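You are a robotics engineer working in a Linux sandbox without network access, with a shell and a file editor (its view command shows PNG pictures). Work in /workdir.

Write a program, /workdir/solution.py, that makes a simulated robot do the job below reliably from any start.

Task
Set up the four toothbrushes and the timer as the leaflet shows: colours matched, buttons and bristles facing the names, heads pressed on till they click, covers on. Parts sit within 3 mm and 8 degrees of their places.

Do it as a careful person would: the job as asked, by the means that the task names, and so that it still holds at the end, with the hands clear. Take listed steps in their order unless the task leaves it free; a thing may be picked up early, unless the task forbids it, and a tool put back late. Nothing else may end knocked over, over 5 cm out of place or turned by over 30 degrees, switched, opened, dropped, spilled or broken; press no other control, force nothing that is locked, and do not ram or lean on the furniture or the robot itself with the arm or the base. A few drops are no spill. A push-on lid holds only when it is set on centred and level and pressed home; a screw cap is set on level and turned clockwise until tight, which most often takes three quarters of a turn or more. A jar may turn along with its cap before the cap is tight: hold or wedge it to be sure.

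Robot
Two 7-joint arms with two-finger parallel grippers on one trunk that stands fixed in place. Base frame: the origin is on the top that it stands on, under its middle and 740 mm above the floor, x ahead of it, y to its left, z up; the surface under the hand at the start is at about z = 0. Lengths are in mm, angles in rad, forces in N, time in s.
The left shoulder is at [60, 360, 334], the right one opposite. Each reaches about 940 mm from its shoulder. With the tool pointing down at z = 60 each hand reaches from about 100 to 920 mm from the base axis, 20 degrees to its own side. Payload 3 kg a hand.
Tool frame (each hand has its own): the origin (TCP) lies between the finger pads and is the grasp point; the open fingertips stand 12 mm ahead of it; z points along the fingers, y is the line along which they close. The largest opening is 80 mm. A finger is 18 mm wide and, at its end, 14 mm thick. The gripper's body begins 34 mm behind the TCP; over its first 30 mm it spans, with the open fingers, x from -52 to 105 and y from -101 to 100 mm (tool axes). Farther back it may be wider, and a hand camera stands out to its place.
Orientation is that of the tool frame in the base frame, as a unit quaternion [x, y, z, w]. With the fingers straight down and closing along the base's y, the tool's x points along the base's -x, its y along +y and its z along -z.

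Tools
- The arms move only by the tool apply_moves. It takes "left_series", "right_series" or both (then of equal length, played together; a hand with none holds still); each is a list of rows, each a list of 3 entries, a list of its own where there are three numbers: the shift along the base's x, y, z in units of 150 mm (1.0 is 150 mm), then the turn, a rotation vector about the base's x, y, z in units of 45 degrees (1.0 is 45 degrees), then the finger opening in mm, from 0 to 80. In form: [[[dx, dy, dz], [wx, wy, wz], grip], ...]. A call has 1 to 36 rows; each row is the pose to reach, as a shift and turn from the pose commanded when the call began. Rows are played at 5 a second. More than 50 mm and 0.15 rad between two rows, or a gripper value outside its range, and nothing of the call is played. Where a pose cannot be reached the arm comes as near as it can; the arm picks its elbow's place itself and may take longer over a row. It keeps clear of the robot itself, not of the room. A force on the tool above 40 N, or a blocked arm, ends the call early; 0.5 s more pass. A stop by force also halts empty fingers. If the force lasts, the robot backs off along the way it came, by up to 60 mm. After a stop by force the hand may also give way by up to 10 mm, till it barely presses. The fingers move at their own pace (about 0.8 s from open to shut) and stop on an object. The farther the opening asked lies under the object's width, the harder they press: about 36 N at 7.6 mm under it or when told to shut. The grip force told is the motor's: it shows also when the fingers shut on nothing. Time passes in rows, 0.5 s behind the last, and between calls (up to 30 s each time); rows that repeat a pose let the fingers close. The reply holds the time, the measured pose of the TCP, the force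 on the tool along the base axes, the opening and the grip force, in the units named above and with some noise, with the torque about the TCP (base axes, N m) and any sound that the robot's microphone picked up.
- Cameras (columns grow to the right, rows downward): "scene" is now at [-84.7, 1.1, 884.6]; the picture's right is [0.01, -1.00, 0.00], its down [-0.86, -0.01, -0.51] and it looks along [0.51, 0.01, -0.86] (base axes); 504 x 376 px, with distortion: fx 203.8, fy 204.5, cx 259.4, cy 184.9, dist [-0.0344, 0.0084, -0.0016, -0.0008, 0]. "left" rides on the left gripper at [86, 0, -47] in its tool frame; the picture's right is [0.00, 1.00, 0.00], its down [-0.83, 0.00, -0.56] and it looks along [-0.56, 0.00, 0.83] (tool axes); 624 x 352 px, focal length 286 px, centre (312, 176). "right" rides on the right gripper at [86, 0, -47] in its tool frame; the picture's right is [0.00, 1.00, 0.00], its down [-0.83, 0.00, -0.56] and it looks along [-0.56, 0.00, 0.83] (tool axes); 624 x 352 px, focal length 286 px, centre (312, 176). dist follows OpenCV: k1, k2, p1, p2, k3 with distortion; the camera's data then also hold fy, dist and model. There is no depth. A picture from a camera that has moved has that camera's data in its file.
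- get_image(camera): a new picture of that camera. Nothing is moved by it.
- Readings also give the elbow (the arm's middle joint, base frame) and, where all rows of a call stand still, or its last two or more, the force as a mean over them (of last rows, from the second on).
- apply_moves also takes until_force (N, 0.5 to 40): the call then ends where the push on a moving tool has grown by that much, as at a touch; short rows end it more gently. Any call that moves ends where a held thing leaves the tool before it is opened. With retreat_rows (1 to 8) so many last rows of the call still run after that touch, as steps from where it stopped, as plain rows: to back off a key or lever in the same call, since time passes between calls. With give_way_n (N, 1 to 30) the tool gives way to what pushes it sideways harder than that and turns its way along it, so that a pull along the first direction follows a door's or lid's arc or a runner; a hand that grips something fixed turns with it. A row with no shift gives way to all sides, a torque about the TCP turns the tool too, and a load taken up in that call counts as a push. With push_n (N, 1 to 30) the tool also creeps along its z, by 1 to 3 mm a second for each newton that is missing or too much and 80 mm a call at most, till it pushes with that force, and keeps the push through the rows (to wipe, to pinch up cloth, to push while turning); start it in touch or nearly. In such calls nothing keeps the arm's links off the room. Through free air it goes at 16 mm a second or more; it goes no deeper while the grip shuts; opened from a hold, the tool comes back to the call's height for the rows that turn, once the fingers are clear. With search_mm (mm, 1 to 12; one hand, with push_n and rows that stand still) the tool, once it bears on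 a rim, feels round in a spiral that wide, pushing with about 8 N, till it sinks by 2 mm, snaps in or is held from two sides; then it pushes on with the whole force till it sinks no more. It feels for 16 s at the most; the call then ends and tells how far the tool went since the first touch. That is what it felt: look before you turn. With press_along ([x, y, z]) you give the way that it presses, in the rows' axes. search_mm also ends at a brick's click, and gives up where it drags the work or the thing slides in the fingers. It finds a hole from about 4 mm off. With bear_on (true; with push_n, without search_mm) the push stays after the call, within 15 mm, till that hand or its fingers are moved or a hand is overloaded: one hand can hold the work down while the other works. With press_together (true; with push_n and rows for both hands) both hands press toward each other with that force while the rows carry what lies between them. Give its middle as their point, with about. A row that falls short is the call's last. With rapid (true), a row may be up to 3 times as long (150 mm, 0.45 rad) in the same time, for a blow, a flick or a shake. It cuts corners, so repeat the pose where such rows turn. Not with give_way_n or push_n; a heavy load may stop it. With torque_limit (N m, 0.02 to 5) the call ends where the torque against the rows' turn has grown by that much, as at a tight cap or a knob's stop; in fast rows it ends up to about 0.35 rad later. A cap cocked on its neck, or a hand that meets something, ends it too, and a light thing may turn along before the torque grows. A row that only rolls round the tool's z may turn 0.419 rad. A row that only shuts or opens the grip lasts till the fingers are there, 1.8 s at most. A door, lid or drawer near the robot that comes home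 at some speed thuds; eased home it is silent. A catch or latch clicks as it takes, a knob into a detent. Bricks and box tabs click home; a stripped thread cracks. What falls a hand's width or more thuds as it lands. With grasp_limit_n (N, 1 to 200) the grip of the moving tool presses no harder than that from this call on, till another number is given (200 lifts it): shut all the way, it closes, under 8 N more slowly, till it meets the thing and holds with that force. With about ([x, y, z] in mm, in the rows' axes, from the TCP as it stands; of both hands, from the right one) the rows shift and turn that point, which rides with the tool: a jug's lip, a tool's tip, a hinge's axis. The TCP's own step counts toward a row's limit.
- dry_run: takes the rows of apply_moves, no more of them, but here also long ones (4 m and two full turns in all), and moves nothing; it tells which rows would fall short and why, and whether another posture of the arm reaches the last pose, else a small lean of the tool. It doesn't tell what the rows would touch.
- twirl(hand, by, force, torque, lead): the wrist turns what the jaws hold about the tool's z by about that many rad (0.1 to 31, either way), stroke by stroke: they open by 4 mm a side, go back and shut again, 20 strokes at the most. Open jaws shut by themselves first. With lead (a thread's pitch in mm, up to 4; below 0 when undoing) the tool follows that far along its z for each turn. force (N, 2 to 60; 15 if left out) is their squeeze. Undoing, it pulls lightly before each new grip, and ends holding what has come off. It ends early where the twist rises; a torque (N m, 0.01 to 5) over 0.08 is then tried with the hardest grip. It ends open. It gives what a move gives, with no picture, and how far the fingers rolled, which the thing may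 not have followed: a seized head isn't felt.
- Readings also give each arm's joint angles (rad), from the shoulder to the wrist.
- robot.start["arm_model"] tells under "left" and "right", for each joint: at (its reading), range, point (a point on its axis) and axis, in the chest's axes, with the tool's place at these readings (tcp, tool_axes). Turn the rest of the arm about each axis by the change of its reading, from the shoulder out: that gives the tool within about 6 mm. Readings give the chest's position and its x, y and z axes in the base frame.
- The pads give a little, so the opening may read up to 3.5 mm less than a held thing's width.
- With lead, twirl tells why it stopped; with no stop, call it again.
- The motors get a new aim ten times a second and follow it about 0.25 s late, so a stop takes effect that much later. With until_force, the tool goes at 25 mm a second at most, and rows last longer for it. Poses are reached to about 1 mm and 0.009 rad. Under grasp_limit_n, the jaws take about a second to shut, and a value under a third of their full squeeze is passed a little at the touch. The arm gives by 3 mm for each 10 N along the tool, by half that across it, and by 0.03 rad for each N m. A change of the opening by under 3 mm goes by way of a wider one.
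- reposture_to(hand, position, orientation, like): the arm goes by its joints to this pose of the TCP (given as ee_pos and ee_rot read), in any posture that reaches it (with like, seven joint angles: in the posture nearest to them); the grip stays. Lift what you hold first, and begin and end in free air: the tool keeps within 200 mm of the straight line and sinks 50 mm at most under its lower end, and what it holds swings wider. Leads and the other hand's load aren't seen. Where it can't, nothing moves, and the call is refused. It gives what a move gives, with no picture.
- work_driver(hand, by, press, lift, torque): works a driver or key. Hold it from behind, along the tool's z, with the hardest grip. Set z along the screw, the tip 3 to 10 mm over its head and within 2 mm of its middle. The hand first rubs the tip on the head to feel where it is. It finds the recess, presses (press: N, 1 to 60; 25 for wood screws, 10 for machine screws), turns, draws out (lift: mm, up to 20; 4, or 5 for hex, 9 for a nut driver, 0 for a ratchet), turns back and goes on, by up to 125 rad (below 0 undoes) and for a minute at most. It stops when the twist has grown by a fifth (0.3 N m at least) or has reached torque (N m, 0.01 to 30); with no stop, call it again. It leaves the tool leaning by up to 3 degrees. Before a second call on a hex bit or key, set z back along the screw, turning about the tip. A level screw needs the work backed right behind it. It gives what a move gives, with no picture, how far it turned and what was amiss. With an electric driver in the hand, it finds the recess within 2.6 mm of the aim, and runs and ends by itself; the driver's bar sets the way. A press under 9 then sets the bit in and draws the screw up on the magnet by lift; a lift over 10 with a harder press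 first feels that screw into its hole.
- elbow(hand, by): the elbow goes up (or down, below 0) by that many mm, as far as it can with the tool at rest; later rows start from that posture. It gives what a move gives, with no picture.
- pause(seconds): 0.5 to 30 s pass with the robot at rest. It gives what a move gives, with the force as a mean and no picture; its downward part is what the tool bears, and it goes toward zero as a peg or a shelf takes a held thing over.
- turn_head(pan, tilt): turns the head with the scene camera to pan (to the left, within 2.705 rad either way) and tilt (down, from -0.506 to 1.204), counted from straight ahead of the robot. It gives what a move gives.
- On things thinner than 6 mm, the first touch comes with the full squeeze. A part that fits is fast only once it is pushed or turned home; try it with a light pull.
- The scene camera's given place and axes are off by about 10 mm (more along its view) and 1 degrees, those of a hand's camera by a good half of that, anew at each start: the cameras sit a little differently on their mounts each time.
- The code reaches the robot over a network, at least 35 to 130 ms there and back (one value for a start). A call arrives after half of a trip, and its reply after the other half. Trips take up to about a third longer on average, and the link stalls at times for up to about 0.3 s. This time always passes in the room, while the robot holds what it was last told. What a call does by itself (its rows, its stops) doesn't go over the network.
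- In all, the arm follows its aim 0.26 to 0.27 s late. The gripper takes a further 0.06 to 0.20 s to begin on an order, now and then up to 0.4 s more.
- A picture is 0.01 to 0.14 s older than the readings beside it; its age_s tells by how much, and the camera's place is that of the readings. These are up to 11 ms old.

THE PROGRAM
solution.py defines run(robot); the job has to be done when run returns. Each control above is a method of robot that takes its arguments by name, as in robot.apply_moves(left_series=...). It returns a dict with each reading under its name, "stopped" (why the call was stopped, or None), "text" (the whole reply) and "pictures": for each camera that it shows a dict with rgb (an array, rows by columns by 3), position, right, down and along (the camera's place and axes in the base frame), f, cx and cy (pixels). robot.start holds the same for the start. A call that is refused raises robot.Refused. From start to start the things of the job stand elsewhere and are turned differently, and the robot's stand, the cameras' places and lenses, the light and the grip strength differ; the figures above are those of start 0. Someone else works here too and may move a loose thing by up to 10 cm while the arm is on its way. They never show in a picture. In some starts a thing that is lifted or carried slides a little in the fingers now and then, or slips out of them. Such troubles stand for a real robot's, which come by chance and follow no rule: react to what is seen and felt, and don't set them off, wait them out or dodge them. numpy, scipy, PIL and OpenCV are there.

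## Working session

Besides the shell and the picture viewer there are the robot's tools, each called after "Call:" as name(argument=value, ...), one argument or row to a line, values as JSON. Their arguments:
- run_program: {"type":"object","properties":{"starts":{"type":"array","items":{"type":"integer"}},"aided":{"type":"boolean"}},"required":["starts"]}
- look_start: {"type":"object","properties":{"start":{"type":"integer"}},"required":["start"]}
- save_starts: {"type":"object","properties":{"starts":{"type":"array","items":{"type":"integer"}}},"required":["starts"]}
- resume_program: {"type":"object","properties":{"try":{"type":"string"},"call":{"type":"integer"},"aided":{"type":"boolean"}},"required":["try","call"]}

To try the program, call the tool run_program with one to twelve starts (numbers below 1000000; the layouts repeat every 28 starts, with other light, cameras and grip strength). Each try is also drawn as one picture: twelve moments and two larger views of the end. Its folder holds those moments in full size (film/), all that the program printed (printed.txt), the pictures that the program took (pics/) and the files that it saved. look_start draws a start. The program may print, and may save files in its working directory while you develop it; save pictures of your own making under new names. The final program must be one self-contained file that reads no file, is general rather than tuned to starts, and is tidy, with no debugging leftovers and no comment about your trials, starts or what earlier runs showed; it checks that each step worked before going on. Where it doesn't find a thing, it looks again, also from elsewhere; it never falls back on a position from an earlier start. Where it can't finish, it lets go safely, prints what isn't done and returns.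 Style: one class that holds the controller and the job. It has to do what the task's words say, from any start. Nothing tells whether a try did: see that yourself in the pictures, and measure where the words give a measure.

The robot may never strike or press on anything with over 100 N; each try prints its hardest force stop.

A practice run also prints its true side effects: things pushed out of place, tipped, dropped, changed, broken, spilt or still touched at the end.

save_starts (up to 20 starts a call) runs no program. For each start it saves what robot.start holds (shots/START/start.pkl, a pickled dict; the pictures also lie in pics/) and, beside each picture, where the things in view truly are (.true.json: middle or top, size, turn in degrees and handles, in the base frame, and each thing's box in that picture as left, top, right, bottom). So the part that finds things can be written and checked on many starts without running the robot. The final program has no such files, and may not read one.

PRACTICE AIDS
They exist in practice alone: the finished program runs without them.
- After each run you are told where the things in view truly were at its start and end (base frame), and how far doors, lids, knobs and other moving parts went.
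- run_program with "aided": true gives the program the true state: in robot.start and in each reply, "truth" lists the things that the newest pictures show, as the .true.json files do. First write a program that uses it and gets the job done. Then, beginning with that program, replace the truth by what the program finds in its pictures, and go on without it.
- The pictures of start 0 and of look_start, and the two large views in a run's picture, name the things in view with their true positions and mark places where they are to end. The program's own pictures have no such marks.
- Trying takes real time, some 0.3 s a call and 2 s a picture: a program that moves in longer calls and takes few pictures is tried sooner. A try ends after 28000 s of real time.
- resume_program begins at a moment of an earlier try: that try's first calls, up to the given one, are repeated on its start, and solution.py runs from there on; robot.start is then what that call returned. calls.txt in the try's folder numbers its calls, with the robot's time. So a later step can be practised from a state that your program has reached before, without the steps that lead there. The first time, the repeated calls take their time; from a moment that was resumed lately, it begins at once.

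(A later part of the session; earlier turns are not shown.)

```bash
cd /workdir; cat src/c_motion.py
```

```text
class Station:
    """The controller and the job. One hand works at a time while the other arm is parked.

    A step that does not work raises RuntimeError; the job then looks again and carries on."""

    def __init__(self, robot):
        self.robot, self.state = robot, dict(robot.start)
        self.random = np.random.default_rng(0)
        self.hand, self.grip, self.clicked = None, 80.0, False
        self.load = self.grasp = self.rooms = self.stances = None
        self.troubles, self.attempts, self.reviewed = 0, 0, set()
        self.mounts = {hand: MOUNT for hand in HANDS}
        self.casts, self.slants, self.failed = {hand: [] for hand in HANDS}, [], []
        self.stand, self.leaflet = new_thing("stand"), new_thing("leaflet")
        self.trays, self.walls = [new_thing("tray") for _ in HANDS], [new_thing("wall") for _ in range(3)]
        for wall, pose in zip(self.walls, (move(y=520), move(y=-520) @ turn(Z, np.pi), move(670) @ turn(Z, -np.pi / 2))):
            wall.pose = pose
        self.parts = [new_thing("timer", "purple")]
        self.parts += [new_thing(kind, colour or name) for kind, colour in
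                       (("handle", None), ("ring", None), ("head", "white"), ("cover", "aqua")) for name in LABELS]
        self.things = [self.stand, self.leaflet, *self.walls, *self.trays, *self.parts]

    # ------------------------------------------------------------------------------------- moving
    def call(self, name, **arguments):
        reply = getattr(self.robot, name)(**arguments)
        reply["stopped"] = reply["stopped"] or "leant on" in reply["text"]
        self.state.update(reply)
        self.clicked |= any(word in str(reply.get("heard")) for word in ("snap", "click"))
        if self.load and self.opening() < self.grasp.width / 2:
            self.load.pose, self.load = None, None
            raise RuntimeError("a part slipped out of the fingers")
        return reply

    def joints(self, hand):
        return np.array(self.state[hand + "_joint angles"])

    def opening(self):
        return self.state[self.hand + "_opening"]

    def tool(self):
        pose = move(*self.state[self.hand + "_ee_pos"])
        pose[:3, :3] = Rotation.from_quat(self.state[self.hand + "_ee_rot"]).as_matrix()
        return pose

    def series(self, poses):
        here = self.tool()
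        return {self.hand + "_series": [[((pose - here)[:3, 3] / 150).tolist(),
                                         (rotation_vector(pose @ inv(here)) / (45 * DEG)).tolist(),
                                         float(self.grip)] for pose in poses]}

    def play(self, poses, **options):
        """Moves the hand through the poses and tells whether nothing stopped it."""
        return not any(self.call("apply_moves", **self.series(poses[first:first + 20]), **options)["stopped"]
                       for first in range(0, len(poses), 20))

    def glide(self, goal, step=25, **options):
        """Moves the hand in a straight line and tells whether nothing stopped it."""
        here = self.tool()
        change = np.r_[(goal - here)[:3, 3], rotation_vector(goal @ inv(here))]
        count = 1 + int(max(norm(change[:3]) / step, norm(change[3:]) / 0.1))
        shares = np.arange(1, count + 1)[:, None] / count
        return self.play(move(*here[:3, 3]) @ twist(shares * change) @ move(*-here[:3, 3]) @ here, **options)

    def settle(self, goal, tolerance=0.3):
        """Brings the hand to a pose through free air, correcting until it is there."""
        for _ in range(4):
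            if not self.glide(goal):
                break
            shift, angle = apart(self.tool(), goal)
            if shift < tolerance and angle < tolerance:
                break
        if max(apart(self.tool(), goal)) > tolerance + 2:
            raise RuntimeError("the hand did not get to its place")

    def can_get_to(self, goal):
        return "short by" not in self.call("dry_run", **self.series([goal]))["text"]

    def set_grip(self, opening):
        self.grip = opening
        self.play([self.tool()])

    def swing(self, joints):
        """Moves the arm by its joints."""
        pose = link_poses(self.hand, joints)[-1]
        self.call("reposture_to", hand=self.hand, position=pose[:3, 3].tolist(), like=joints.tolist(),
                  orientation=Rotation.from_matrix(pose[:3, :3]).as_quat().tolist())

    def use(self, hand):
        """Parks the arm at work and brings out the given one, if any."""
        if hand == self.hand:
            return
        if self.hand:
            self.travel(READY)
            self.swing(PARKED)
        self.hand = hand
        if hand:
            self.swing(READY)

    # ----------------------------------------------------------------------------------- planning
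    def obstacles(self, hand, leave_out=None, blanket=False, idle=None):
        """The room, the robot's other parts and the things. The blanket covers what may stand unseen."""
        links = link_poses(HANDS[hand == "left"], PARKED if idle is None else idle)
        found = TRUNK + [prism(move(), 2000, 2000, -100, 0), prism(move(950), 500, 2000, 630, 2000),
                         prism(links[0], 64, 134, -85, 64, 15),
                         prism(links[2] @ move(45), 110, 120, 0, 390, 70), prism(links[3] @ move(-60), 95, 130, -60, 450, 70),
                         prism(links[5] @ move(-60), 90, 70, -70, 100, 40), prism(links[6] @ move(30), 90, 108, -140, 14, 30)]
        for thing in self.things:
            if thing.pose is not None and thing is not leave_out and thing is not self.load:
                found += prisms_of(thing, thing.pose)
        if blanket:
            unseen = any(part.pose is None for part in self.parts if part.kind == "handle")
            found += [prism(move(), 2000, 2000, 0, 160 if unseen else 100), prism(move(900), 250, 2000, 0, 160)]
        if self.leaflet.pose is None:
            found += [prism(move(930), 480, 400, 0, 270)]
        return np.array(found)

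    def gaps(self, links, opening, obstacles, laden=False):
        """The clearance to each obstacle, for the poses of an arm's links or for a tool pose alone."""
        spheres = HAND_SPHERES + [(x, side * (y + opening / 2), z, radius)
                                  for x, y, z, radius in FINGER_SPHERES for side in (-1, 1)]
        if laden:
            axis = np.linspace((0, 0, 6), (0, 0, KINDS[self.load.kind].length - 6), 8)
            spheres += [(*centre, 15) for centre in transform(inv(self.grasp.pose), axis)]
        groups = [(link, np.array(group)) for link, group in zip(links[::-1], [spheres, *ARM_SPHERES[::-1]])]
        centres = np.concatenate([transform(link, group[:, :3]) for link, group in groups], -2)
        radii = np.concatenate([group[:, 3] for _, group in groups])
        return (distances(centres, obstacles) - radii[:, None]).min(-2)

    def reach(self, hand, tool, opening, obstacles, least=1, laden=False, near=None):
        """How awkward and tight it is to take a tool pose (inf if impossible), and the posture for it.

        Given a posture near by, it is the one that a straight move from there leads to."""
        if self.gaps([tool], opening, obstacles, laden).min() < least:
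            return np.inf, None
        joints = postures(hand, tool)
        if near is not None:
            change = norm(joints - near, axis=1)
            joints = joints[change <= change.min(initial=1.3)]
        if not len(joints):
            return np.inf, None
        slack = np.minimum(joints - JOINT_LOW, JOINT_HIGH - joints)
        costs = (660 - link_poses(hand, joints)[3][:, Z, 3]) / 70 + 60 * (np.maximum(0.18 - slack, 0) ** 2).sum(1)
        costs += 0.6 * joints[:, 2] ** 2 + 0.5 * joints[:, 4] ** 2
        order = costs.argsort()[:(costs < costs.min() + 5).sum()]
        order = order[::1 + len(order) // 14]
        gap = self.gaps(link_poses(hand, joints[order]), opening, obstacles, laden).min(1)
        costs = np.where(gap > least, costs[order] + (np.maximum(least + 8 - gap, 0) / 4) ** 2, np.inf)
        return costs.min(), joints[order[costs.argmin()]]

    def route(self, start, goal, clear):
        """Postures to pass from start to goal: direct, over the top, or else found by growing random trees."""
        def lifted(joints, height):
            tool = link_poses(self.hand, joints)[-1]
            above = postures(self.hand, move(z=height - tool[Z, 3]) @ tool) if height > tool[Z, 3] + 20 else []
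            return [above[norm(above - joints, axis=1).argmin()]] if len(above) else []

        for via, height in product(([], [np.r_[READY[:6], (start[6] + goal[6]) / 2]]), range(0, 451, 50)):
            route = [start] + lifted(start, height) + via + lifted(goal, height) + [goal]
            if all(map(clear, route, route[1:])):
                return route
        trees = [[start]], [[goal]]
        for k in range(3000):
            own, other = trees[k % 2], trees[1 - k % 2]
            aim = self.random.normal((start + goal + READY) / 3, np.array([.3, .3, .1, .3, .1, .3, .3]) + abs(goal - start) / 2)
            stem = min(own, key=lambda way: norm(way[-1] - aim))
            node = stem[-1] + (aim.clip(JOINT_LOW + 0.1, JOINT_HIGH - 0.1) - stem[-1]) * self.random.uniform(0.1, 1)
            tool = link_poses(self.hand, node)[-1]
            if tool[Z, 3] < 520 and tool[Z, Z] < -0.2 and clear(stem[-1], node):
                own.append(stem + [node])
                mate = min(other, key=lambda way: norm(way[-1] - node))
                if clear(node, mate[-1]):
                    return (own[-1] + mate[::-1])[::1 - 2 * (k % 2)]
        raise RuntimeError("there is no clear way for the arm")

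    def travel(self, goal):
        """Takes the arm at work to a posture, with what it holds, clear of everything."""
        start = self.joints(self.hand)
        obstacles = self.obstacles(self.hand, blanket=True, idle=self.joints(HANDS[self.hand == "left"]))

        def gaps(joints):
            return self.gaps(link_poses(self.hand, joints), max(self.opening(), self.grip), obstacles, bool(self.load))

        ends = gaps(np.array([start, goal])).min(0)
        wanted = np.minimum(25, ends - 1 - abs(ends) / 5)
        route = self.route(start, goal, lambda a, b: (gaps(np.linspace(a, b, 3 + int(norm(b - a) / 0.04))) >= wanted).all())
        for a, b in zip(route, route[1:]):
            self.leg(a, b)
        if apart(*link_poses(self.hand, [goal, self.joints(self.hand)])[3])[0] > 60:
            raise RuntimeError("the elbow did not get to its place")

    def leg(self, start, goal):
        """Moves the joints evenly, in pieces so short that the tool keeps near a straight line."""
        tools = link_poses(self.hand, np.linspace(start, goal, 9))[-1]
        if abs(tools[:, :3, 3] - np.linspace(tools[0, :3, 3], tools[-1, :3, 3], 9)).max() > 35:
            self.leg(start, (start + goal) / 2)
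            return self.leg((start + goal) / 2, goal)
        try:
            self.swing(goal)
        except self.robot.Refused:
            all(self.glide(tool) for tool in tools[2::2])
        if self.state["stopped"] or apart(self.tool(), tools[-1])[0] > 15:
            raise RuntimeError("the arm was stopped on its way")

    def stance(self, part, place, hand, grasp):
        """The cost of holding a part at a place, and the ways to draw back from it and to lift off it."""
        tool = place @ grasp.pose
        if tool[Z, Z] > -0.17 or abs(tool[Z, Y]) > 0.35:
            return Record(cost=np.inf)
        key = hand, grasp.width, (tool.round(1) + 0).tobytes(), (place[:3, 3].round() + 0).tobytes()
        if key in self.stances:
            return self.stances[key]
        obstacles = np.vstack([self.rooms[hand], *prisms_of(part, place)])
        cost, joints = self.reach(hand, tool, grasp.opening, obstacles)

        def leave(way):
            for hover, near in product(HOVERS, (joints, None)) if cost < np.inf else ():
                effort, posture = self.reach(hand, move(*hover * way) @ tool, grasp.opening, obstacles, near=near)
                if effort < np.inf:
                    effort = effort / 2 + self.reach(hand, tool, grasp.opening, obstacles, near=posture)[0]
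                if effort < np.inf:
                    return Record(cost=effort + (HOVERS[0] - hover) / 15, hover=hover, joints=posture)
            return Record(cost=np.inf)

        back, above = leave(-tool[:3, Z]), leave(np.eye(3)[Z])
        doubt = sum(8 for other, failed in self.failed if other == hand and max(apart(failed, tool)) < 9)
        self.stances[key] = Record(cost=max(back.cost, above.cost) + doubt, back=back, above=above)
        return self.stances[key]

    def holds(self, part, extra=()):
        """The ways (hand, grasp) to have a part in the hand. Planning for it begins here."""
        self.rooms, self.stances = {hand: np.vstack([self.obstacles(hand, leave_out=part), *extra]) for hand in HANDS}, {}
        return [(self.hand, self.grasp)] if self.load else list(product(HANDS, KINDS[part.kind].grasps))

    def plan(self, part, pose, targets, holds, name=None):
        """The best of the holds and targets for moving a part; with no pose it is held already."""
        def awkwardness(hold):
            hand, grasp = hold
            leans = [np.arccos(-(place @ grasp.pose)[Z, Z].clip(-1, 1)) for place in (pose, targets[0]) if place is not None]
            return grasp.cost + norm(leans) ** 2 * 6 + 0.5 * (hand != self.hand) if max(leans) < 80 * DEG else np.inf

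        best = Record(cost=60, hand=None)
        for cost, (hand, grasp) in sorted(zip(map(awkwardness, holds), holds), key=lambda option: option[0]):
            if cost >= best.cost:
                break
            taking = Record(cost=0, back=Record(joints=self.joints(hand))) if pose is None else self.stance(part, pose, hand, grasp)
            for target in targets if cost + taking.cost < best.cost else []:
                putting = self.stance(part, target, hand, grasp)
                if putting.cost < np.inf:
                    total = cost + taking.cost + putting.cost + 0.1 * abs(taking.back.joints - putting.above.joints)[6]
                    if total < best.cost:
                        best = Record(cost=total, part=part, hand=hand, grasp=grasp, target=target, name=name,
                                      taking=taking, putting=putting)
        return best if best.hand else None
```

```bash
cd /workdir; cat src/d_vision.py
```

```text
    # ------------------------------------------------------------------------------------- seeing
    def new_view(self, picture):
        """A picture with what goes with it. Its camera's axes are finer than the tool's reading."""
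        hand, tool, axes = self.hand, self.tool(), np.eye(4)
        axes[:3, :3] = Rotation.from_matrix(np.c_[picture["right"], picture["down"], picture["along"]]).as_matrix()
        fine = move(*tool[:3, 3]) @ axes @ inv(MOUNT) @ move(*MOUNT[:3, 3])
        self.slants.append(rotation_vector(tool @ inv(fine)))
        image = picture["rgb"].astype("f4")
        logs = np.log(cv2.GaussianBlur(image, (0, 0), 0.7) + 8)
        relief = cv2.morphologyEx(logs[..., 2], cv2.MORPH_TOPHAT, np.ones((21, 21)))
        tone = np.dstack([logs[..., :2] - logs[..., 1:], relief])
        sample = tone[::6, ::6, :2].reshape(-1, 2)
        wood = sample[(abs(sample - WOOD) < 0.1).all(1)]
        if len(wood) > len(sample) / 4:
            self.casts[hand].append(np.median(wood, 0) - WOOD)
        tone[..., :2] -= np.median(self.casts[hand] or [0], 0)
        return Record(hand=hand, image=image, tone=tone, likeness={}, tool=fine, opening=self.opening(),
                      focal=float(picture["f"]), centre=np.array([picture["cx"], picture["cy"]], "f4") - 0.5)

    def snap(self):
        """Takes a picture with the hand at work, once it is at rest."""
        self.call("pause", seconds=0.5)
        picture = self.call("get_image", camera=self.hand)["pictures"][self.hand]
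        view = self.new_view(picture)
        if self.load:
            self.load.pose = self.tool_in(view) @ inv(self.grasp.pose)
        return view

    def look_at(self, point, azimuth, pitch, distance):
        """Looks at a point from as near the given direction as the arm can; gives one view or none."""
        obstacles, best = self.obstacles(self.hand, blanket=True), (np.inf, None)
        options = [((swing / 25) ** 2 + (dip / 12) ** 2 + (scale != 1), azimuth + swing, pitch + dip, distance * scale)
                   for swing, dip, scale in product(range(-180, 180, 20), (0, -12, 12, 24), (1, 1.2, 0.85, 1.5))]
        for cost, azimuth, pitch, distance in sorted(options):
            if cost < best[0] and pitch <= 92:
                camera = move(*point) @ turn(Z, azimuth * DEG) @ turn(Y, (pitch + 90) * DEG) @ turn(Z, 90 * DEG) @ move(z=-distance)
                effort, joints = self.reach(self.hand, camera @ inv(MOUNT), 80, obstacles, 10, bool(self.load))
                best = min(best, (cost + effort, joints), key=lambda option: option[0])
        if best[0] == np.inf:
            return []
        self.grip = self.grip if self.load else 80
        self.travel(best[1])
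        return [self.snap()]

    def tool_in(self, view):
        tool = view.tool.copy()
        tool[:3, :3] = twist([0, 0, 0, *np.mean(self.slants, 0)])[:3, :3] @ tool[:3, :3]
        return tool

    def camera(self, view):
        return self.tool_in(view) @ self.mounts[view.hand]

    @staticmethod
    def project(view, pose, points):
        """Pixels of points whose frame has the given pose in the camera."""
        points = transform(pose, points)
        return view.centre + view.focal * points[..., :2] / np.maximum(points[..., 2:], 5)

    def render(self, view, things):
        """Paints the wide things, then the rest from far to near: each pixel holds the number of a piece."""
        base = inv(self.camera(view))
        bodies = [(Record(pieces=finger_pieces(view.opening)), inv(self.mounts[view.hand]))]
        bodies += [(thing, base @ thing.pose) for thing in things if thing.pose is not None]
        shown = []
        for (thing, pose), piece in ((body, piece) for body in bodies for piece in body[0].pieces):
            points = piece.points[transform(pose, piece.points)[:, Z] > 8]
            if len(points):
                pixels = self.project(view, pose, points).astype("f4")
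                hull = cv2.convexHull(pixels, returnPoints=False)[:, 0]
                depth = norm(transform(pose, piece.centre)) + 1000 * (piece.size[X] > 100)
                shown.append(Record(thing=thing, colour=piece.colour, lines=piece.lines, points=points[hull],
                                    pixels=pixels[hull], depth=depth))
        shown.sort(key=lambda piece: -piece.depth)
        canvas = np.zeros(view.image.shape[:2], "u1")
        for number, piece in enumerate(shown, 1):
            cv2.fillConvexPoly(canvas, np.rint(piece.pixels * 8).astype("i4"), number, shift=3)
        return canvas, shown

    def evidence(self, thing, poses, views, marks=None):
        """How well the pictures bear out each pose, up to about 1. What other things explain counts for nothing."""
        marks = marks or thing.marks
        places = [transform(np.asarray(poses), points).reshape(-1, 3).astype("f4") for _, _, points in marks]
        sums, counts = np.zeros((2, len(marks), len(poses)))
        for view in views:
            canvas = self.render(view, [other for other in self.things if other is not thing and other.kind != "tray"])[0]
            free = np.pad(cv2.dilate(canvas, np.ones((3, 3)))[1:-1, 1:-1] == 0, 1).ravel()
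            height, width = canvas.shape
            for k, (colour, _, _) in enumerate(marks):
                if colour not in view.likeness:
                    view.likeness[colour] = likeness(colour, view.tone).ravel().astype("f2")
                u, v = self.project(view, inv(self.camera(view)).astype("f4"), places[k]).T + 0.5
                index = (v.clip(0, height - 1).astype(int) * width + u.clip(0, width - 1).astype(int)).reshape(len(poses), -1)
                counts[k] += free[index].mean(1)
                sums[k] += (free[index] * view.likeness[colour][index]).mean(1, dtype="f4")
        return np.array([mark[1] for mark in marks]) @ (sums / (counts + 0.3))

    def best_of(self, thing, poses, views):
        scores = self.evidence(thing, poses, views)
        return poses[scores.argmax()], scores.max()

    def climb(self, thing, pose, views, spread):
        """Improves a pose by trying ever nearer ones; the spread is for shifts (mm) and turns (degrees)."""
        middle = np.vstack([mark[2] for mark in thing.marks]).mean(0, keepdims=True)
        for share in (1, 0.7, 0.4):
            centre = move(*transform(pose, middle)[0])
            changes = self.random.normal(size=(300, 6)) * per_radian(spread) * share
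            changes[0] = 0
            scores = self.evidence(thing, centre @ twist(changes) @ inv(centre) @ pose, views)
            pose = centre @ twist(changes[scores.argsort()[-8:]].mean(0)) @ inv(centre) @ pose
        return pose, scores.max()

    def sweep(self, thing, views, attitudes, area, step=5):
        """Yields the best places in an area (low and high corner) for a thing that rests in one of the attitudes."""
        colour, _, points = thing.marks[0]
        middles = transform(attitudes, points).mean(1)
        grid = np.mgrid[area[0][X]:area[1][X]:step, area[0][Y]:area[1][Y]:step, 0:1].reshape(3, -1).T
        if thing.kind in KINDS:
            grid = grid[distances(grid, np.array(TRUNK)).min(1) > 25]
            grid[:, Z] = self.floor_at(grid)
        spots = twist(np.c_[grid, 0 * grid])
        patch = circles(100 if thing.kind == "tray" else 3 if thing.kind == "head" else 7, middles[0, Z])
        hints = self.evidence(thing, spots, views, [(colour, 1, patch)])
        centred = np.array([move(*-middle[:2]) @ attitude for middle, attitude in zip(middles, attitudes)])
        poses = (spots[hints.argsort()[-max(300, 9000 // len(attitudes)):], None] @ centred).reshape(-1, 4, 4)
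        scores, places = self.evidence(thing, poses, views), transform(poses, points).mean(1)
        while True:
            yield poses[scores.argmax()]
            scores[norm(places - places[scores.argmax()], axis=1) < 50] = -1

    def edges(self, thing, view, span):
        """Matches the thing's visible outline and lines with edges up to so many pixels away.

        A row holds a point, its edge's pixel, normal and quality, and then the quality all along the normal."""
        canvas, shown = self.render(view, self.things)
        pose, found = inv(self.camera(view)) @ thing.pose, [np.zeros((0, 9 + 4 * span))]
        colours = np.array([None] + [piece.colour if piece.thing is thing else None for piece in shown])
        sunk = thing.kind in ("handle", "timer") and not is_lying(thing)
        for number, piece in enumerate(shown, 1):
            for curve in [piece.points, *piece.lines] if colours[number] and len(piece.points) > 2 else []:
                corners = self.project(view, pose, curve[:, :3])
                sides = np.roll(corners, -1, 0) - corners
                lengths = norm(sides, axis=1) + 1e-6
                along = np.arange(0.5, lengths.sum(), max(2, lengths.sum() / 150))
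                k = np.searchsorted(lengths.cumsum()[:-1], along)
                share = ((along - lengths.cumsum()[k]) / lengths[k] + 1)[:, None]
                points = curve[k] * (1 - share) + np.roll(curve, -1, 0)[k] * share
                points, faces, normals = points[:, :3], points[:, 3:], sides[k][:, ::-1] / lengths[k, None] * (1, -1)
                pixels = self.project(view, pose, points)
                inner, outer = (canvas[tuple(np.rint(pixels + step * normals).clip(0, np.array(canvas.shape[::-1]) - 1)
                                             .astype(int).T[::-1])] for step in (-1.5, 2.5))
                keep = ((pixels > 3) & (pixels < np.array(canvas.shape[::-1]) - 4)).all(1)
                keep &= transform(thing.pose, points)[:, Z] > (31 if sunk else -10)
                if faces.size:
                    rays = inv(pose)[:3, 3] - points
                    keep &= (inner == number) & (outer == number) & ((rays * faces).sum(1) > 0.15 * norm(rays, axis=1))
                else:
                    keep &= (inner == number) & (outer < number) & (colours[outer] != piece.colour)
                if keep.any():
                    edges = self.step_edges(view, pixels[keep], normals[keep], span, piece.colour, faces.size > 0)
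                    found.append(np.c_[points[keep], edges])
        return np.vstack(found)

    @staticmethod
    def step_edges(view, pixels, normals, span, colour, crease):
        """Finds along each normal where the colour ends or, for a crease, where it has a step of any kind."""
        offsets = np.arange(-span - 2, span + 2.1, 0.5)
        lines = pixels[:, None] + offsets[:, None] * normals[:, None]

        def read(image, aside=0.0):
            places = (lines + aside * normals[:, None, ::-1] * (1, -1)).astype("f4")
            return cv2.remap(image, places, None, cv2.INTER_LINEAR, borderMode=cv2.BORDER_REPLICATE)

        profile = (read(view.image, -0.8) + read(view.image) + read(view.image, 0.8)) / 3
        slope = norm(profile[:, 2:] - profile[:, :-2], axis=2)[:, 2:-2]
        before, here, after = slope[:, :-2], slope[:, 1:-1], slope[:, 2:]
        unlike = unlikeness(colour, read(view.tone))
        inside, outside = np.minimum(unlike[:, :-8], unlike[:, 1:-7]), unlike[:, 8:]
        quality = ((here > before) & (here >= after)) * here ** 2 / (here ** 2 + 60)
        if crease:
            quality /= 1 + (np.minimum(inside, outside) / 2.5) ** 2
        else:
            quality *= (0.6 + (outside - inside) / 4).clip(0, 1) / (1 + (inside / 2.5) ** 2)
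        best = np.arange(len(pixels)), (quality * np.exp(-0.5 * (offsets[4:-4] / span) ** 2)).argmax(1)
        bend = np.minimum(before[best] - 2 * here[best] + after[best], -1e-3)
        offset = offsets[4:-4][best[1]] + (0.25 * (before[best] - after[best]) / bend).clip(-0.25, 0.25)
        return np.c_[pixels + offset[:, None] * normals, normals, quality[best], quality]

    def misses(self, view, pose, matches):
        """How many pixels the outline lies off its matched edges, for a pose in the camera."""
        return ((self.project(view, pose, matches[:, :3]) - matches[:, 3:5]) * matches[:, 5:7]).sum(1)

    def fit(self, thing, views, spread, frame=None):
        """Refines a thing's pose on its edges and gives the share of them that the pictures bear out.

        The spread tells how far it may shift (mm) and turn (degrees) in a frame, by default at its foot.
        A wide search by trial comes first, then least squares on the nearest edges."""
        frame = move(*thing.pose[:3, 3]) if frame is None else frame
        scale, relative, change = per_radian(spread), inv(frame) @ thing.pose, np.zeros(6)
        cameras = [inv(self.camera(view)) @ frame for view in views]
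        for span in (24, 3, 2):
            matches = [self.edges(thing, view, span) for view in views]
            quality, profiles = np.split(np.vstack(matches)[:, 7:], [1], 1)

            def misses(trial):
                pose = twist(trial * scale) @ relative
                return np.concatenate([self.misses(view, camera @ pose, found)
                                       for view, camera, found in zip(views, cameras, matches)])

            slopes = np.stack([misses(change + step) - misses(change) for step in np.eye(6) / 100], 1) * 100
            if span > 3:
                change = self.best_change(profiles, slopes)
            for tolerance in (1.5, 1, 0.7) if span <= 3 else ():
                error = misses(change)
                weighted = slopes.T * quality[:, 0] / (1 + (error / tolerance) ** 2)
                change -= np.linalg.solve(weighted @ slopes + np.eye(6), weighted @ error + change)
            thing.pose = frame @ twist(change * scale) @ relative
        return (quality[:, 0] / (1 + misses(change) ** 4)).sum() / (len(quality) + 5)

    def best_change(self, profiles, slopes):
        """The change of a pose, in units of its spread, that lays the most points on edges."""
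        every = 1 + len(slopes) // 400
        profiles, slopes, change = profiles[::every], slopes[::every], np.zeros(6)
        steps = np.arange(profiles.shape[1]) / 2
        for share, blur in ((1.3, 1.5), (0.5, 1.2), (0.2, 0.8)):
            smooth = (profiles @ np.exp(-0.5 * ((steps[:, None] - steps) / blur) ** 2)).clip(0, 1)
            trials = change + self.random.normal(size=(1500, 6)) * share * slopes.any(0)
            trials[0] = change
            index = (trials @ slopes.T * 2 + len(steps) / 2).clip(0, len(steps) - 1).astype(int)
            scores = smooth[np.arange(len(slopes)), index].sum(1) / (len(slopes) + 5) - 0.004 * (trials ** 2).sum(1)
            change = trials[scores.argmax()]
        return change

    def calibrate(self, views):
        """Finds how each camera really sits on its hand, together with the stand's pose, from the name labels.

        Gives the share of their outlines that fits then, for the worse camera."""
        stand, mounts, change = self.stand.pose, dict(self.mounts), np.zeros(15)
        scale = np.r_[20, 20, 0.2, np.tile([4, 4, 7, 0.01, 0.01, 0.01], 2)]

        def apply(trial):
            trial = trial * scale
            self.stand.pose = stand @ move(*trial[:2]) @ turn(Z, trial[2])
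            self.mounts = {hand: mounts[hand] @ twist(six) for hand, six in zip(HANDS, trial[3:].reshape(2, 6))}

        def misses(trial, matches):
            apply(trial)
            return np.concatenate([self.misses(view, inv(tool @ self.mounts[view.hand]) @ self.stand.pose, found)
                                   for view, tool, found in matches] + [trial * 0.5])

        for leeway in (8, 3, 0.5):
            matches = []
            for view in views:
                apply(change)
                support = self.fit(self.stand, [view], (leeway, leeway, leeway / 2, 0, 0, leeway / 6))
                found = self.edges(self.stand, view, 2)
                matches.append((view, self.tool_in(view), found[(found[:, 7] > 0.3) & (support > 0.4)]))
            change = least_squares(misses, change, loss="soft_l1", f_scale=0.3, max_nfev=20, args=[matches]).x
        apply(change)
        return min(self.fit(self.stand, [view for view in views if view.hand == hand], np.zeros(6)) for hand in HANDS)

    def face(self, handle, views):
        """Turns a handle's pose about its axis if the white panel with the button is seen well off its place."""
        around = yaws(1)
        points = transform(around, np.array([(0, -PANEL_RADIUS, z) for z in (44, 49, 60, 65, 70, 91, 96)], float))
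        votes = np.zeros(len(around))
        for view in views:
            pose = inv(self.camera(view)) @ handle.pose
            toward = inv(pose)[:3, 3] - points
            facing = (toward * points)[..., :2].sum(2) / norm(toward, axis=2) / PANEL_RADIUS
            pixels = self.project(view, pose, points).astype("f4")
            canvas, shown = self.render(view, self.things)
            own = [number for number, piece in enumerate(shown, 1) if piece.thing is handle]
            weight = np.isin(cv2.remap(canvas, pixels, None, cv2.INTER_NEAREST), own) * (facing - 0.25).clip(0)
            tone = cv2.remap(view.tone, pixels, None, cv2.INTER_LINEAR)
            colour, white = (unlikeness(name, tone) * COLOURS[name][2] for name in (handle.colour, "white"))
            votes += (weight * ((colour - white) / 0.05).clip(-1, 1)).sum(1) * (200 / norm(pose[:3, 3])) ** 2
        change = 180 - abs(np.arange(360) - 180)
        scores = sum(np.roll(votes, shift) for shift in np.flatnonzero(change < PANEL_ANGLE)) - 0.1 * change.clip(0, 50)
        if change[scores.argmax()] > 6:
            handle.pose = handle.pose @ around[scores.argmax()]

    def is_reversed(self, cover, views):
        """Tells a lying cover's ends apart: the open one lets more of the table's colour through."""
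        warmth = []
        for height, way in ((0, -1), (KINDS["cover"].length, 1)):
            view = max(views, key=lambda view: way * (inv(cover.pose) @ self.camera(view))[Z, 3])
            pixels = self.project(view, inv(self.camera(view)) @ cover.pose, circles(3, height)).astype("f4")
            warmth.append(cv2.remap(view.tone, pixels[None], None, cv2.INTER_LINEAR)[..., :2].mean())
        return warmth[0] < warmth[1]
```

```bash
cd /workdir; cat src/e_job.py
```

```text
    # ------------------------------------------------------------------------------------ finding
    def survey(self):
        """Looks the table over, with both hands unless one holds a part, and after a trouble from other places."""
        views = []
        for hand in [self.hand] if self.load else sorted(HANDS, key=lambda hand: hand != self.hand):
            self.use(hand)
            for look in SURVEY:
                x, y, azimuth, pitch, distance = look + self.random.uniform(-1, 1, 5) * (40, 40, 25, 5, 20) * (self.troubles > 0)
                views += self.look_at((x, y * SIDE[hand], 0), azimuth * SIDE[hand], pitch, distance)
        return views

    def look_at_stand(self, height=30):
        return [view for along, azimuth, pitch, distance in STAND_LOOKS for view in
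                self.look_at((self.stand.pose @ move(along, -25, height))[:3, 3], azimuth * SIDE[self.hand], pitch, distance)]

    def table(self):
        return (60, self.walls[1].pose[Y, 3]), (self.walls[2].pose[X, 3], self.walls[0].pose[Y, 3])

    def floor_at(self, points):
        """The height of the tray, stand or table under each point."""
        heights = np.zeros(len(points))
        for thing, half_x, half_y, height in [(self.stand, 145, 50, 30)] + [(tray, 120, 100, 4) for tray in self.trays]:
            heights[(abs(transform(inv(thing.pose), points)[:, :2]) < (half_x, half_y)).all(1)] = height
        return heights

    def find_stand(self, views):
        pose = next(self.sweep(self.stand, views, yaws(4), ((60, -450), (600, 450)), 7))
        pose, score = self.climb(self.stand, pose, views, (4, 4, 0, 0, 0, 2))
        if score < 0.35:
            raise RuntimeError("the stand was not found")
        self.stand.pose = pose

    def find_room(self, views):
        """Finds the leaflet and the foot of each wall."""
        pose, _ = self.best_of(self.leaflet, [move(x, y) @ turn(Z, (angle - 90) * DEG) for x, y, angle in
                                              product(range(380, 620, 7), range(-200, 201, 20), range(-15, 16, 3))], views)
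        pose, score = self.climb(self.leaflet, pose, views, (4, 8, 0, 0, 0, 1))
        self.leaflet.pose = pose if score > 0.4 else None
        for wall, angle, offsets, nearest in zip(self.walls, (0, 180, -90), ([390], [-390], [-400, 400]), (480, 480, 640)):
            pose, score = self.best_of(wall, [turn(Z, angle * DEG) @ move(offset, distance) for offset in offsets
                                              for distance in range(nearest, 850, 5)], views)
            wall.pose = pose if score > 0.3 else wall.pose

    def find_trays(self, views):
        for tray, side, fixtures in zip(self.trays, (1, -1), (HANDLE_TRAY, HEAD_TRAY)):
            area = (150, min(50 * side, 600 * side)), (600, max(50 * side, 600 * side))
            pose = next(self.sweep(tray, views, turn(Z, -np.pi) @ yaws(6, 180), area, 8))
            tray.pose, score = self.climb(tray, pose, views, (4, 4, 0, 0, 0, 2))
            if score < 0.4:
                raise RuntimeError("a tray was not found")
            self.fit(tray, views, (8, 8, 0, 0, 0, 4))
            tray.bulk[5:] = [(move(x, y), radius, radius, 0, height, radius) for x, y, radius, height in fixtures]

    def guesses(self, part, views):
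        """Rounds of poses for a part: first its places on a tray, then standing or lying anywhere.

        Each round comes with the share of the part's outline that would prove a pose."""
        if part.kind in TRAY_ROWS:
            number, y, z = TRAY_ROWS[part.kind]
            yield 0.28, [self.best_of(part, [self.trays[number].pose @ move(x + a, y + b, z)
                                             for x, a, b in product(ROW, (-3, 0, 3), (-3, 0, 3))], views)]
        lying = move(z=KINDS[part.kind].radius) @ yaws(12) @ turn(X, np.pi / 2)
        searches = [(self.sweep(part, views, move()[None], self.table()), (2, 2, 0, 0, 0, 0)),
                    (self.sweep(part, views, lying, self.table()), (3, 3, 3, 4, 4, 4))]
        for _ in range(8):
            yield 0.45, [self.climb(part, next(places), views, spread) for places, spread in searches[:2 - (part.kind == "ring")]]

    def find_part(self, part, views):
        """Takes the guess whose outline the pictures bear out best, and tells whether that is beyond doubt."""
        found = [(0.15, None)]
        for proof, guesses in self.guesses(part, views):
            for part.pose, score in guesses:
                if score > 0.22:
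                    found.append((self.refine(part, views, is_lying(part)), part.pose))
            support, part.pose = max(found, key=lambda option: option[0])
            if support > proof:
                return not is_lying(part)
        return False

    def find_parts(self, views):
        for part in [part for part in self.parts if part.pose is None and not self.find_part(part, views)]:
            if part.pose is not None and not self.inspect(part):
                part.pose = None

    def find_on_seat(self):
        """Sees whether a missing part has fallen onto the seat that is next. It counts as loose there."""
        for kind, name in self.steps()[:1]:
            for part in [part for part in self.candidates(kind, name) if part.pose is None][:1]:
                part.pose, views = self.seats(kind, name)[0], self.look_at_stand(KINDS[kind].height)
                self.fit(part, views, (1, 1, 4, 0, 0, 0))
                if self.refine(part, views) < 0.4:
                    part.pose = None

    def refine(self, part, views, free=False):
        """Measures a part's pose closely and gives the share of its outline that the pictures bear out.

        Its height and slant are kept unless they are set free; then it may also lie the other way round."""
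        before, rule, found = part.pose, KINDS[part.kind], []
        spin = {"handle": 4, "head": 10, "cover": 10}.get(part.kind, 0)
        spread = (3, 3, 3, 4, 4, spin) if free else (3, 3, 0, 0, 0, 4 if is_lying(part) else spin)
        spins = yaws(30 if spin > 4 and not part.seat and (free or not is_lying(part)) else 360, rule.period)
        for ends, spun in product(ends_of(part)[:1 + free], spins):
            part.pose = before @ ends @ spun
            frame = middle_of(part) if free else move(*middle_of(part)[:3, 3])
            if part.kind == "handle":
                self.fit(part, views, spread[:5] + (0,), frame)
                self.face(part, views)
            found.append((self.fit(part, views, spread, frame), part.pose))
        support, part.pose = max(found, key=lambda option: option[0])
        part.pose = min(part.pose @ yaws(rule.period), key=lambda pose: apart(pose, before)[1])
        return support

    def confirm(self, part, views, free=False):
        """Measures a part and tells whether it is there. Right where it is expected, a faint outline will do."""
        expected = part.pose
        return self.refine(part, views, free) > (0.17 if apart(part.pose, expected)[0] < 2 else 0.3)

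    def inspect(self, part):
        """Looks at a part from close by and from three sides; tells whether it is there."""
        middle, lying = middle_of(part)[:3, 3], is_lying(part)
        self.use(HANDS[int(middle[Y] < 0)])
        across = np.arctan2(*part.pose[:2, Z] * (-1, 1)) / DEG % 180 if lying else 180
        views = [view for azimuth in (-85, 0, 85) for view in
                 self.look_at(middle, azimuth + across - 180 * (across > 90), 62, 240)]
        if not (lying and views):
            return bool(views) and self.refine(part, views) > 0.35
        pose, found = self.climb(part, part.pose, views, (3, 3, 3, 4, 4, 4))[0], []
        for shift, ends in product(np.linspace(-0.6, 0.6, 13) * KINDS[part.kind].length, ends_of(part)):
            part.pose = pose @ move(z=shift) @ ends
            found.append((self.fit(part, views, (3, 3, 4, 4, 4, 0), middle_of(part)), part.pose))
        part.pose = max(found, key=lambda option: option[0])[1]
        support = self.refine(part, views, True)
        if part.kind == "cover" and self.is_reversed(part, views):
            part.pose = part.pose @ ends_of(part)[1]
        return support > 0.45

    def start_up(self):
        """Parks the arms, finds everything and calibrates the hand cameras on the stand."""
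        for hand in HANDS:
            if abs(self.joints(hand) - PARKED).max() > 0.3:
                self.hand = hand
                self.back_off()
                self.use(None)
        views = self.survey()
        self.find_stand(views)
        self.find_room(views)
        close = self.look_at_stand()
        self.use(HANDS[self.hand == "left"])
        close += self.look_at_stand()
        if self.calibrate(views + close) < 0.6:
            self.mounts = {hand: MOUNT for hand in HANDS}
            raise RuntimeError("the cameras could not be calibrated")
        self.find_room(views)
        self.find_trays(views)
        self.find_parts(views)

    def take_stock(self):
        """Looks everything over again and finds what is no longer where it was."""
        self.back_off()
        views, before = self.survey(), self.stand.pose
        if self.evidence(self.stand, [before], views)[0] < 0.6:
            self.find_stand(views)
        self.fit(self.stand, views, (3, 3, 0, 0, 0, 1.5))
        if apart(self.stand.pose, before)[0] < 1.5 and apart(self.stand.pose, before)[1] < 0.7:
            self.stand.pose = before
        for part in self.parts:
            if part.seat:
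                part.pose = self.stand.pose @ inv(before) @ part.pose
        if not self.load:
            self.find_trays(views)
            for part in self.parts:
                if not part.seat and part.pose is not None and self.evidence(part, [part.pose], views)[0] < 0.22:
                    part.pose = None
            self.find_on_seat()
            self.find_parts(views)

    # ----------------------------------------------------------------------------------- deciding
    def seated(self, kind, name):
        return next((part for part in self.parts if part.kind == kind and part.seat == name), None)

    def candidates(self, kind, name):
        """The parts that could still take a name's seat."""
        return [part for part in self.parts if part.kind == kind and not part.seat and part.colour in (name, "white", "aqua")]

    def steps(self):
        """What is not done yet, in the leaflet's order."""
        order = [("timer", "purple")] + list(product(("handle", "ring", "head", "cover"), LABELS))
        return [step for step in order if not self.seated(*step)]

    def seats(self, kind, name):
        """The poses in which a part of this kind sits rightly at a name's place."""
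        rule = KINDS[kind]
        pose = self.stand.pose @ move(HOLES[name], 10.5, rule.height)
        if rule.base != "stand":
            base = self.seated(rule.base, name).pose
            pose[:2, 3] = (base @ move(0, rule.offset))[:2, 3]
        return pose @ yaws(rule.period)

    def free_spots(self, near, radius):
        """Places on the bare table with room around them and well off the stand, the nearest first."""
        spots = np.mgrid[230:560:30, -480:481:30, 15:16].reshape(3, -1).T
        room = np.sort(distances(spots, self.obstacles(self.hand)), 1)[:, 1]
        room = np.minimum(room, distances(spots, np.array(prisms_of(self.stand, self.stand.pose)))[:, 0] - 25)
        spots = spots[(room > radius) & (self.floor_at(spots) == 0)]
        return [move(*spot[:2]) for spot in sorted(spots, key=lambda spot: norm(spot[:2] - near[:2]))]

    def plan_direct(self, part, name):
        """Plans a part's move to its seat with one grasp."""
        holds = [(hand, grasp) for hand, grasp in self.holds(part) if grasp.cost < ROUGH and not (self.load and self.attempts > 1)]
        return self.plan(part, None if self.load else part.pose, self.seats(part.kind, name), holds, name)

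    def plan_aside(self, part, name=None):
        """Plans to stand a part on a free spot; given a name, so that a second grasp gets it to that seat.

        A lying part that cannot be stood up from where it is, is laid on a free spot first."""
        pose, seats = None if self.load else part.pose, self.seats(part.kind, name) if name else []
        takers = [hold for hold in self.holds(part) if self.load or self.stance(part, pose, *hold).cost < np.inf]
        putters = [(hand, grasp) for hand, grasp in product(HANDS, KINDS[part.kind].grasps) if takers and grasp.cost < ROUGH
                   and any(self.stance(part, seat, hand, grasp).cost < np.inf for seat in seats)]
        if not takers or name and not putters:
            return None
        near, half = (part.pose + self.stand.pose)[:3, 3] / 2, KINDS[part.kind].length / 2
        options = [spot @ yaws(30) for spot in self.free_spots(near, 45)[::2]]
        if is_lying(part):
            lying = move(z=KINDS[part.kind].radius) @ turn(X, np.pi / 2) @ turn(Z, np.arctan2(*part.pose[Z, :2])) @ move(z=-half)
            options += [[spot @ yaw @ lying] for spot in self.free_spots(near, half + 20)[::3] for yaw in yaws(45)]
        for targets in options:
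            plan = self.plan(part, pose, targets, takers)
            if plan and (not name or self.plan(part, plan.target, seats, putters)):
                return plan
        return None

    def choose(self, kind, name):
        """Plans the next move for a step. A cover that the finished brushes would shut in is got out early."""
        brushes = prism(self.stand.pose @ move(0, 9), 124, 13, 0, 218)
        for cover in self.candidates("cover", name) if not self.load and kind != "cover" else []:
            if cover.pose is not None and all(self.stance(cover, cover.pose, *hold).cost > 25 for hold in self.holds(cover, [brushes])):
                plan = self.plan_aside(cover)
                if plan and plan.taking.cost < 20:
                    return plan
        parts = [self.load] if self.load else [part for part in self.candidates(kind, name) if part.pose is not None]
        if self.load and self.load.kind != kind:
            name = None
        ways = [(self.plan_direct, name), (self.plan_aside, name)] if name else []
        for planner, name in ways + [(self.plan_aside, None)]:
            plans = [plan for part in parts if name or self.load or is_lying(part) for plan in [planner(part, name)] if plan]
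            if plans:
                return min(plans, key=lambda plan: plan.cost)
        raise RuntimeError(f"the {kind} cannot be reached" if parts else f"the {kind} was not found")

    # ------------------------------------------------------------------------------------ working
    def pick(self, plan):
        """Takes a part from where it is seen to be; gives False if that calls for a new plan."""
        part, views = plan.part, []
        self.use(plan.hand)
        self.grip = plan.grasp.opening
        self.failed.append((plan.hand, part.pose @ plan.grasp.pose))
        self.travel(plan.taking.back.joints)
        self.set_grip(plan.grasp.opening)
        if not self.can_get_to(part.pose @ plan.grasp.pose):
            return False
        for distance, leeway in ((45, 8), (30, 4)):
            expected = part.pose
            views.append(self.snap())
            if not self.confirm(part, views) or self.fit(part, views[-1:], np.zeros(6)) < 0.15:
                part.pose = None
                raise RuntimeError(f"the {part.kind} is not where it was seen")
            shift, angle = apart(part.pose, expected)
            if shift > leeway or angle > 8:
                self.failed.pop()
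                return False
            tool = part.pose @ plan.grasp.pose
            self.settle(tool @ move(z=-distance), distance / 45)
        if not self.glide(tool, 8, until_force=5) and apart(self.tool(), tool)[0] > 3:
            raise RuntimeError(f"the fingers met something on the way to the {part.kind}")
        self.settle(tool, 0.4)
        self.set_grip(0)
        if abs(self.opening() - plan.grasp.width) > plan.grasp.play:
            raise RuntimeError(f"the fingers did not close well on the {part.kind}")
        self.failed.pop()
        pose = inv(part.pose) @ self.tool_in(self.snap())
        centred = pose @ move(y=(inv(pose) @ move(z=pose[Z, 3]))[Y, 3])
        self.load, self.grasp, self.attempts = part, Record(**{**vars(plan.grasp), "pose": centred}), 0
        self.glide(move(z=plan.taking.above.hover) @ self.tool(), 15)
        return True

    def measure_hold(self, view):
        """Sees how the part sits between the fingers, and takes that over where it has slid or turned."""
        part, tool = self.load, self.tool_in(view)
        expected = part.pose
        frame = tool @ turn(Y, np.arctan2(*self.grasp.pose[Z, [X, Z]]))
        if part.kind == "handle":
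            self.face(part, [view])
        spread = 0.3, 0.2, 2, 0.3, min(1.5, KINDS[part.kind].length / 40), 4 * (part.kind == "handle")
        if self.fit(part, [view], spread, frame) < 0.3:
            part.pose = expected
        elif apart(part.pose, expected)[0] < 1.2:
            part.pose = expected @ turn(Z, heading(inv(expected) @ part.pose))
        self.grasp.pose = inv(part.pose) @ tool

    def aim(self, plan):
        """Looks at the held part and at what is to take it, and gives the part's target anew."""
        view, rule = self.snap(), KINDS[self.load.kind]
        self.measure_hold(view)
        if not plan.name:
            return plan.target
        base = self.stand if rule.base == "stand" else self.seated(rule.base, plan.name)
        before = base.pose
        if self.fit(base, [view], (0.3, 0.3, 0, 0, 0, 0.05)) < 0.15:
            base.pose = before
            if len(self.edges(base, view, 2)) > 30 and not self.attempts:
                raise RuntimeError(f"the {base.kind} is not where it was seen")
        return min(self.seats(self.load.kind, plan.name), key=lambda pose: apart(pose, plan.target)[1])

    def insert(self, target, rule):
        """Slides the held part home and tells whether it felt so. Caught on the rim, it is tried a little aside."""
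        self.clicked = False
        for radius, angle in [(0, 0)] + list(product((1, 2), np.arange(6) * np.pi / 3)):
            tool = move(radius * np.cos(angle), radius * np.sin(angle)) @ target @ self.grasp.pose
            if self.glide(move(z=rule.depth + 4) @ tool, 4, until_force=4):
                self.settle(move(z=rule.depth + 4) @ tool)
            self.glide(move(z=-6) @ tool, 2, until_force=rule.force)
            if self.tool()[Z, 3] - tool[Z, 3] < rule.depth - 4.5:
                break
            self.glide(move(z=4) @ self.tool())
        else:
            raise RuntimeError(f"the {self.load.kind} does not go in")
        if self.load.kind != "head":
            return abs(self.tool()[Z, 3] - tool[Z, 3]) < 4
        for _ in range(2):
            self.glide(move(z=-12) @ tool, 2, until_force=14)
            if self.clicked:
                return True
        raise RuntimeError("the head did not click")

    def verify(self, part, views):
        """Sees whether a part is where it was put. One that sits badly counts as loose again, except a
        head: its handle would come along with it."""
        target = part.pose
        if not self.confirm(part, views):
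            part.pose = target
            if not self.inspect(part):
                part.pose = part.seat = None
                raise RuntimeError(f"the {part.kind} did not stay where it was put")
        if part.seat and part.kind != "head":
            shift, angle = min((apart(part.pose, seat) for seat in self.seats(part.kind, part.seat)), key=lambda error: error[1])
            if shift > 2.5 or angle > 4.5 and KINDS[part.kind].period > 15:
                part.seat = None

    def put(self, plan):
        """Carries the held part to its target, sets it down or home and sees that it sits rightly."""
        part = self.load
        self.travel(plan.putting.above.joints)
        if not self.can_get_to(move(z=-3) @ plan.target @ self.grasp.pose):
            self.failed.append((self.hand, plan.target @ self.grasp.pose))
            raise RuntimeError(f"the arm cannot bring the {part.kind} to its place")
        near = move(z=38) @ self.aim(plan) @ self.grasp.pose
        if not self.glide(near, 5, until_force=8):
            raise RuntimeError(f"the {part.kind} met something above its place")
        self.settle(near, 1)
        target = self.aim(plan)
        if plan.name:
            home = self.insert(target, KINDS[part.kind])
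        else:
            home = not self.glide(move(z=-8) @ target @ self.grasp.pose, 2, until_force=3)
        self.load, part.pose, part.seat = None, target, plan.name
        self.set_grip(self.grasp.opening)
        tool, views = self.tool(), []
        for distance in (40, plan.putting.back.hover):
            self.glide(tool @ move(z=-distance), 15)
            views.append(self.snap())
        self.verify(part, views)
        if not home:
            part.seat = None

    def back_off(self):
        """Gets the hand up and clear after a failed step."""
        if self.load:
            self.attempts += 1
        elif self.hand and self.grip < 80:
            self.set_grip(min(80, max(self.grip, self.opening() + 11)))
        if self.hand and self.tool()[Z, 3] < 260:
            self.glide(move(z=HOVERS[1]) @ self.tool(), 15, until_force=15)

    def advance(self):
        """Does the next thing; gives False when there is none. The handles are looked over before the
        rings go on, and the timer and the covers at the end."""
        kind, name = (self.steps() or [(None, None)])[0]
        due = {"ring": ("handle",), None: ("timer", "cover")}.get(kind)
        if due and due not in self.reviewed:
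            self.reviewed.add(due)
            views = self.look_at_stand(70 if kind else 140)
            for part in self.parts:
                if part.kind in due:
                    self.verify(part, views)
        elif kind:
            plan = self.choose(kind, name)
            if self.load or self.pick(plan):
                self.put(plan)
        else:
            return False
        return True

    def finish(self):
        """Stands a part that is still held on the table, and takes the hands away."""
        if self.load or self.steps():
            self.back_off()
        plan = self.load and self.plan_aside(self.load)
        if plan:
            self.put(plan)
        elif self.load:
            self.glide(move(z=-self.tool()[Z, 3]) @ self.tool(), 5, until_force=3)
            self.load = None
            self.back_off()
        self.use(None)

    def run(self):
        looking, failures = self.start_up, (RuntimeError, self.robot.Refused)
        for _ in range(90):
            try:
                if looking:
                    looking()
                looking = None
                if not self.advance():
                    break
            except failures as trouble:
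                print("Trouble:", trouble)
                looking, self.troubles = looking or self.take_stock, self.troubles + 1
                if self.troubles > 11:
                    break
        try:
            self.finish()
        except failures as trouble:
            print("Trouble:", trouble)
        for kind, name in self.steps():
            print(f"Not done: the {kind} at the {'middle' if kind == 'timer' else name} place")


def run(robot):
    Station(robot).run()
```

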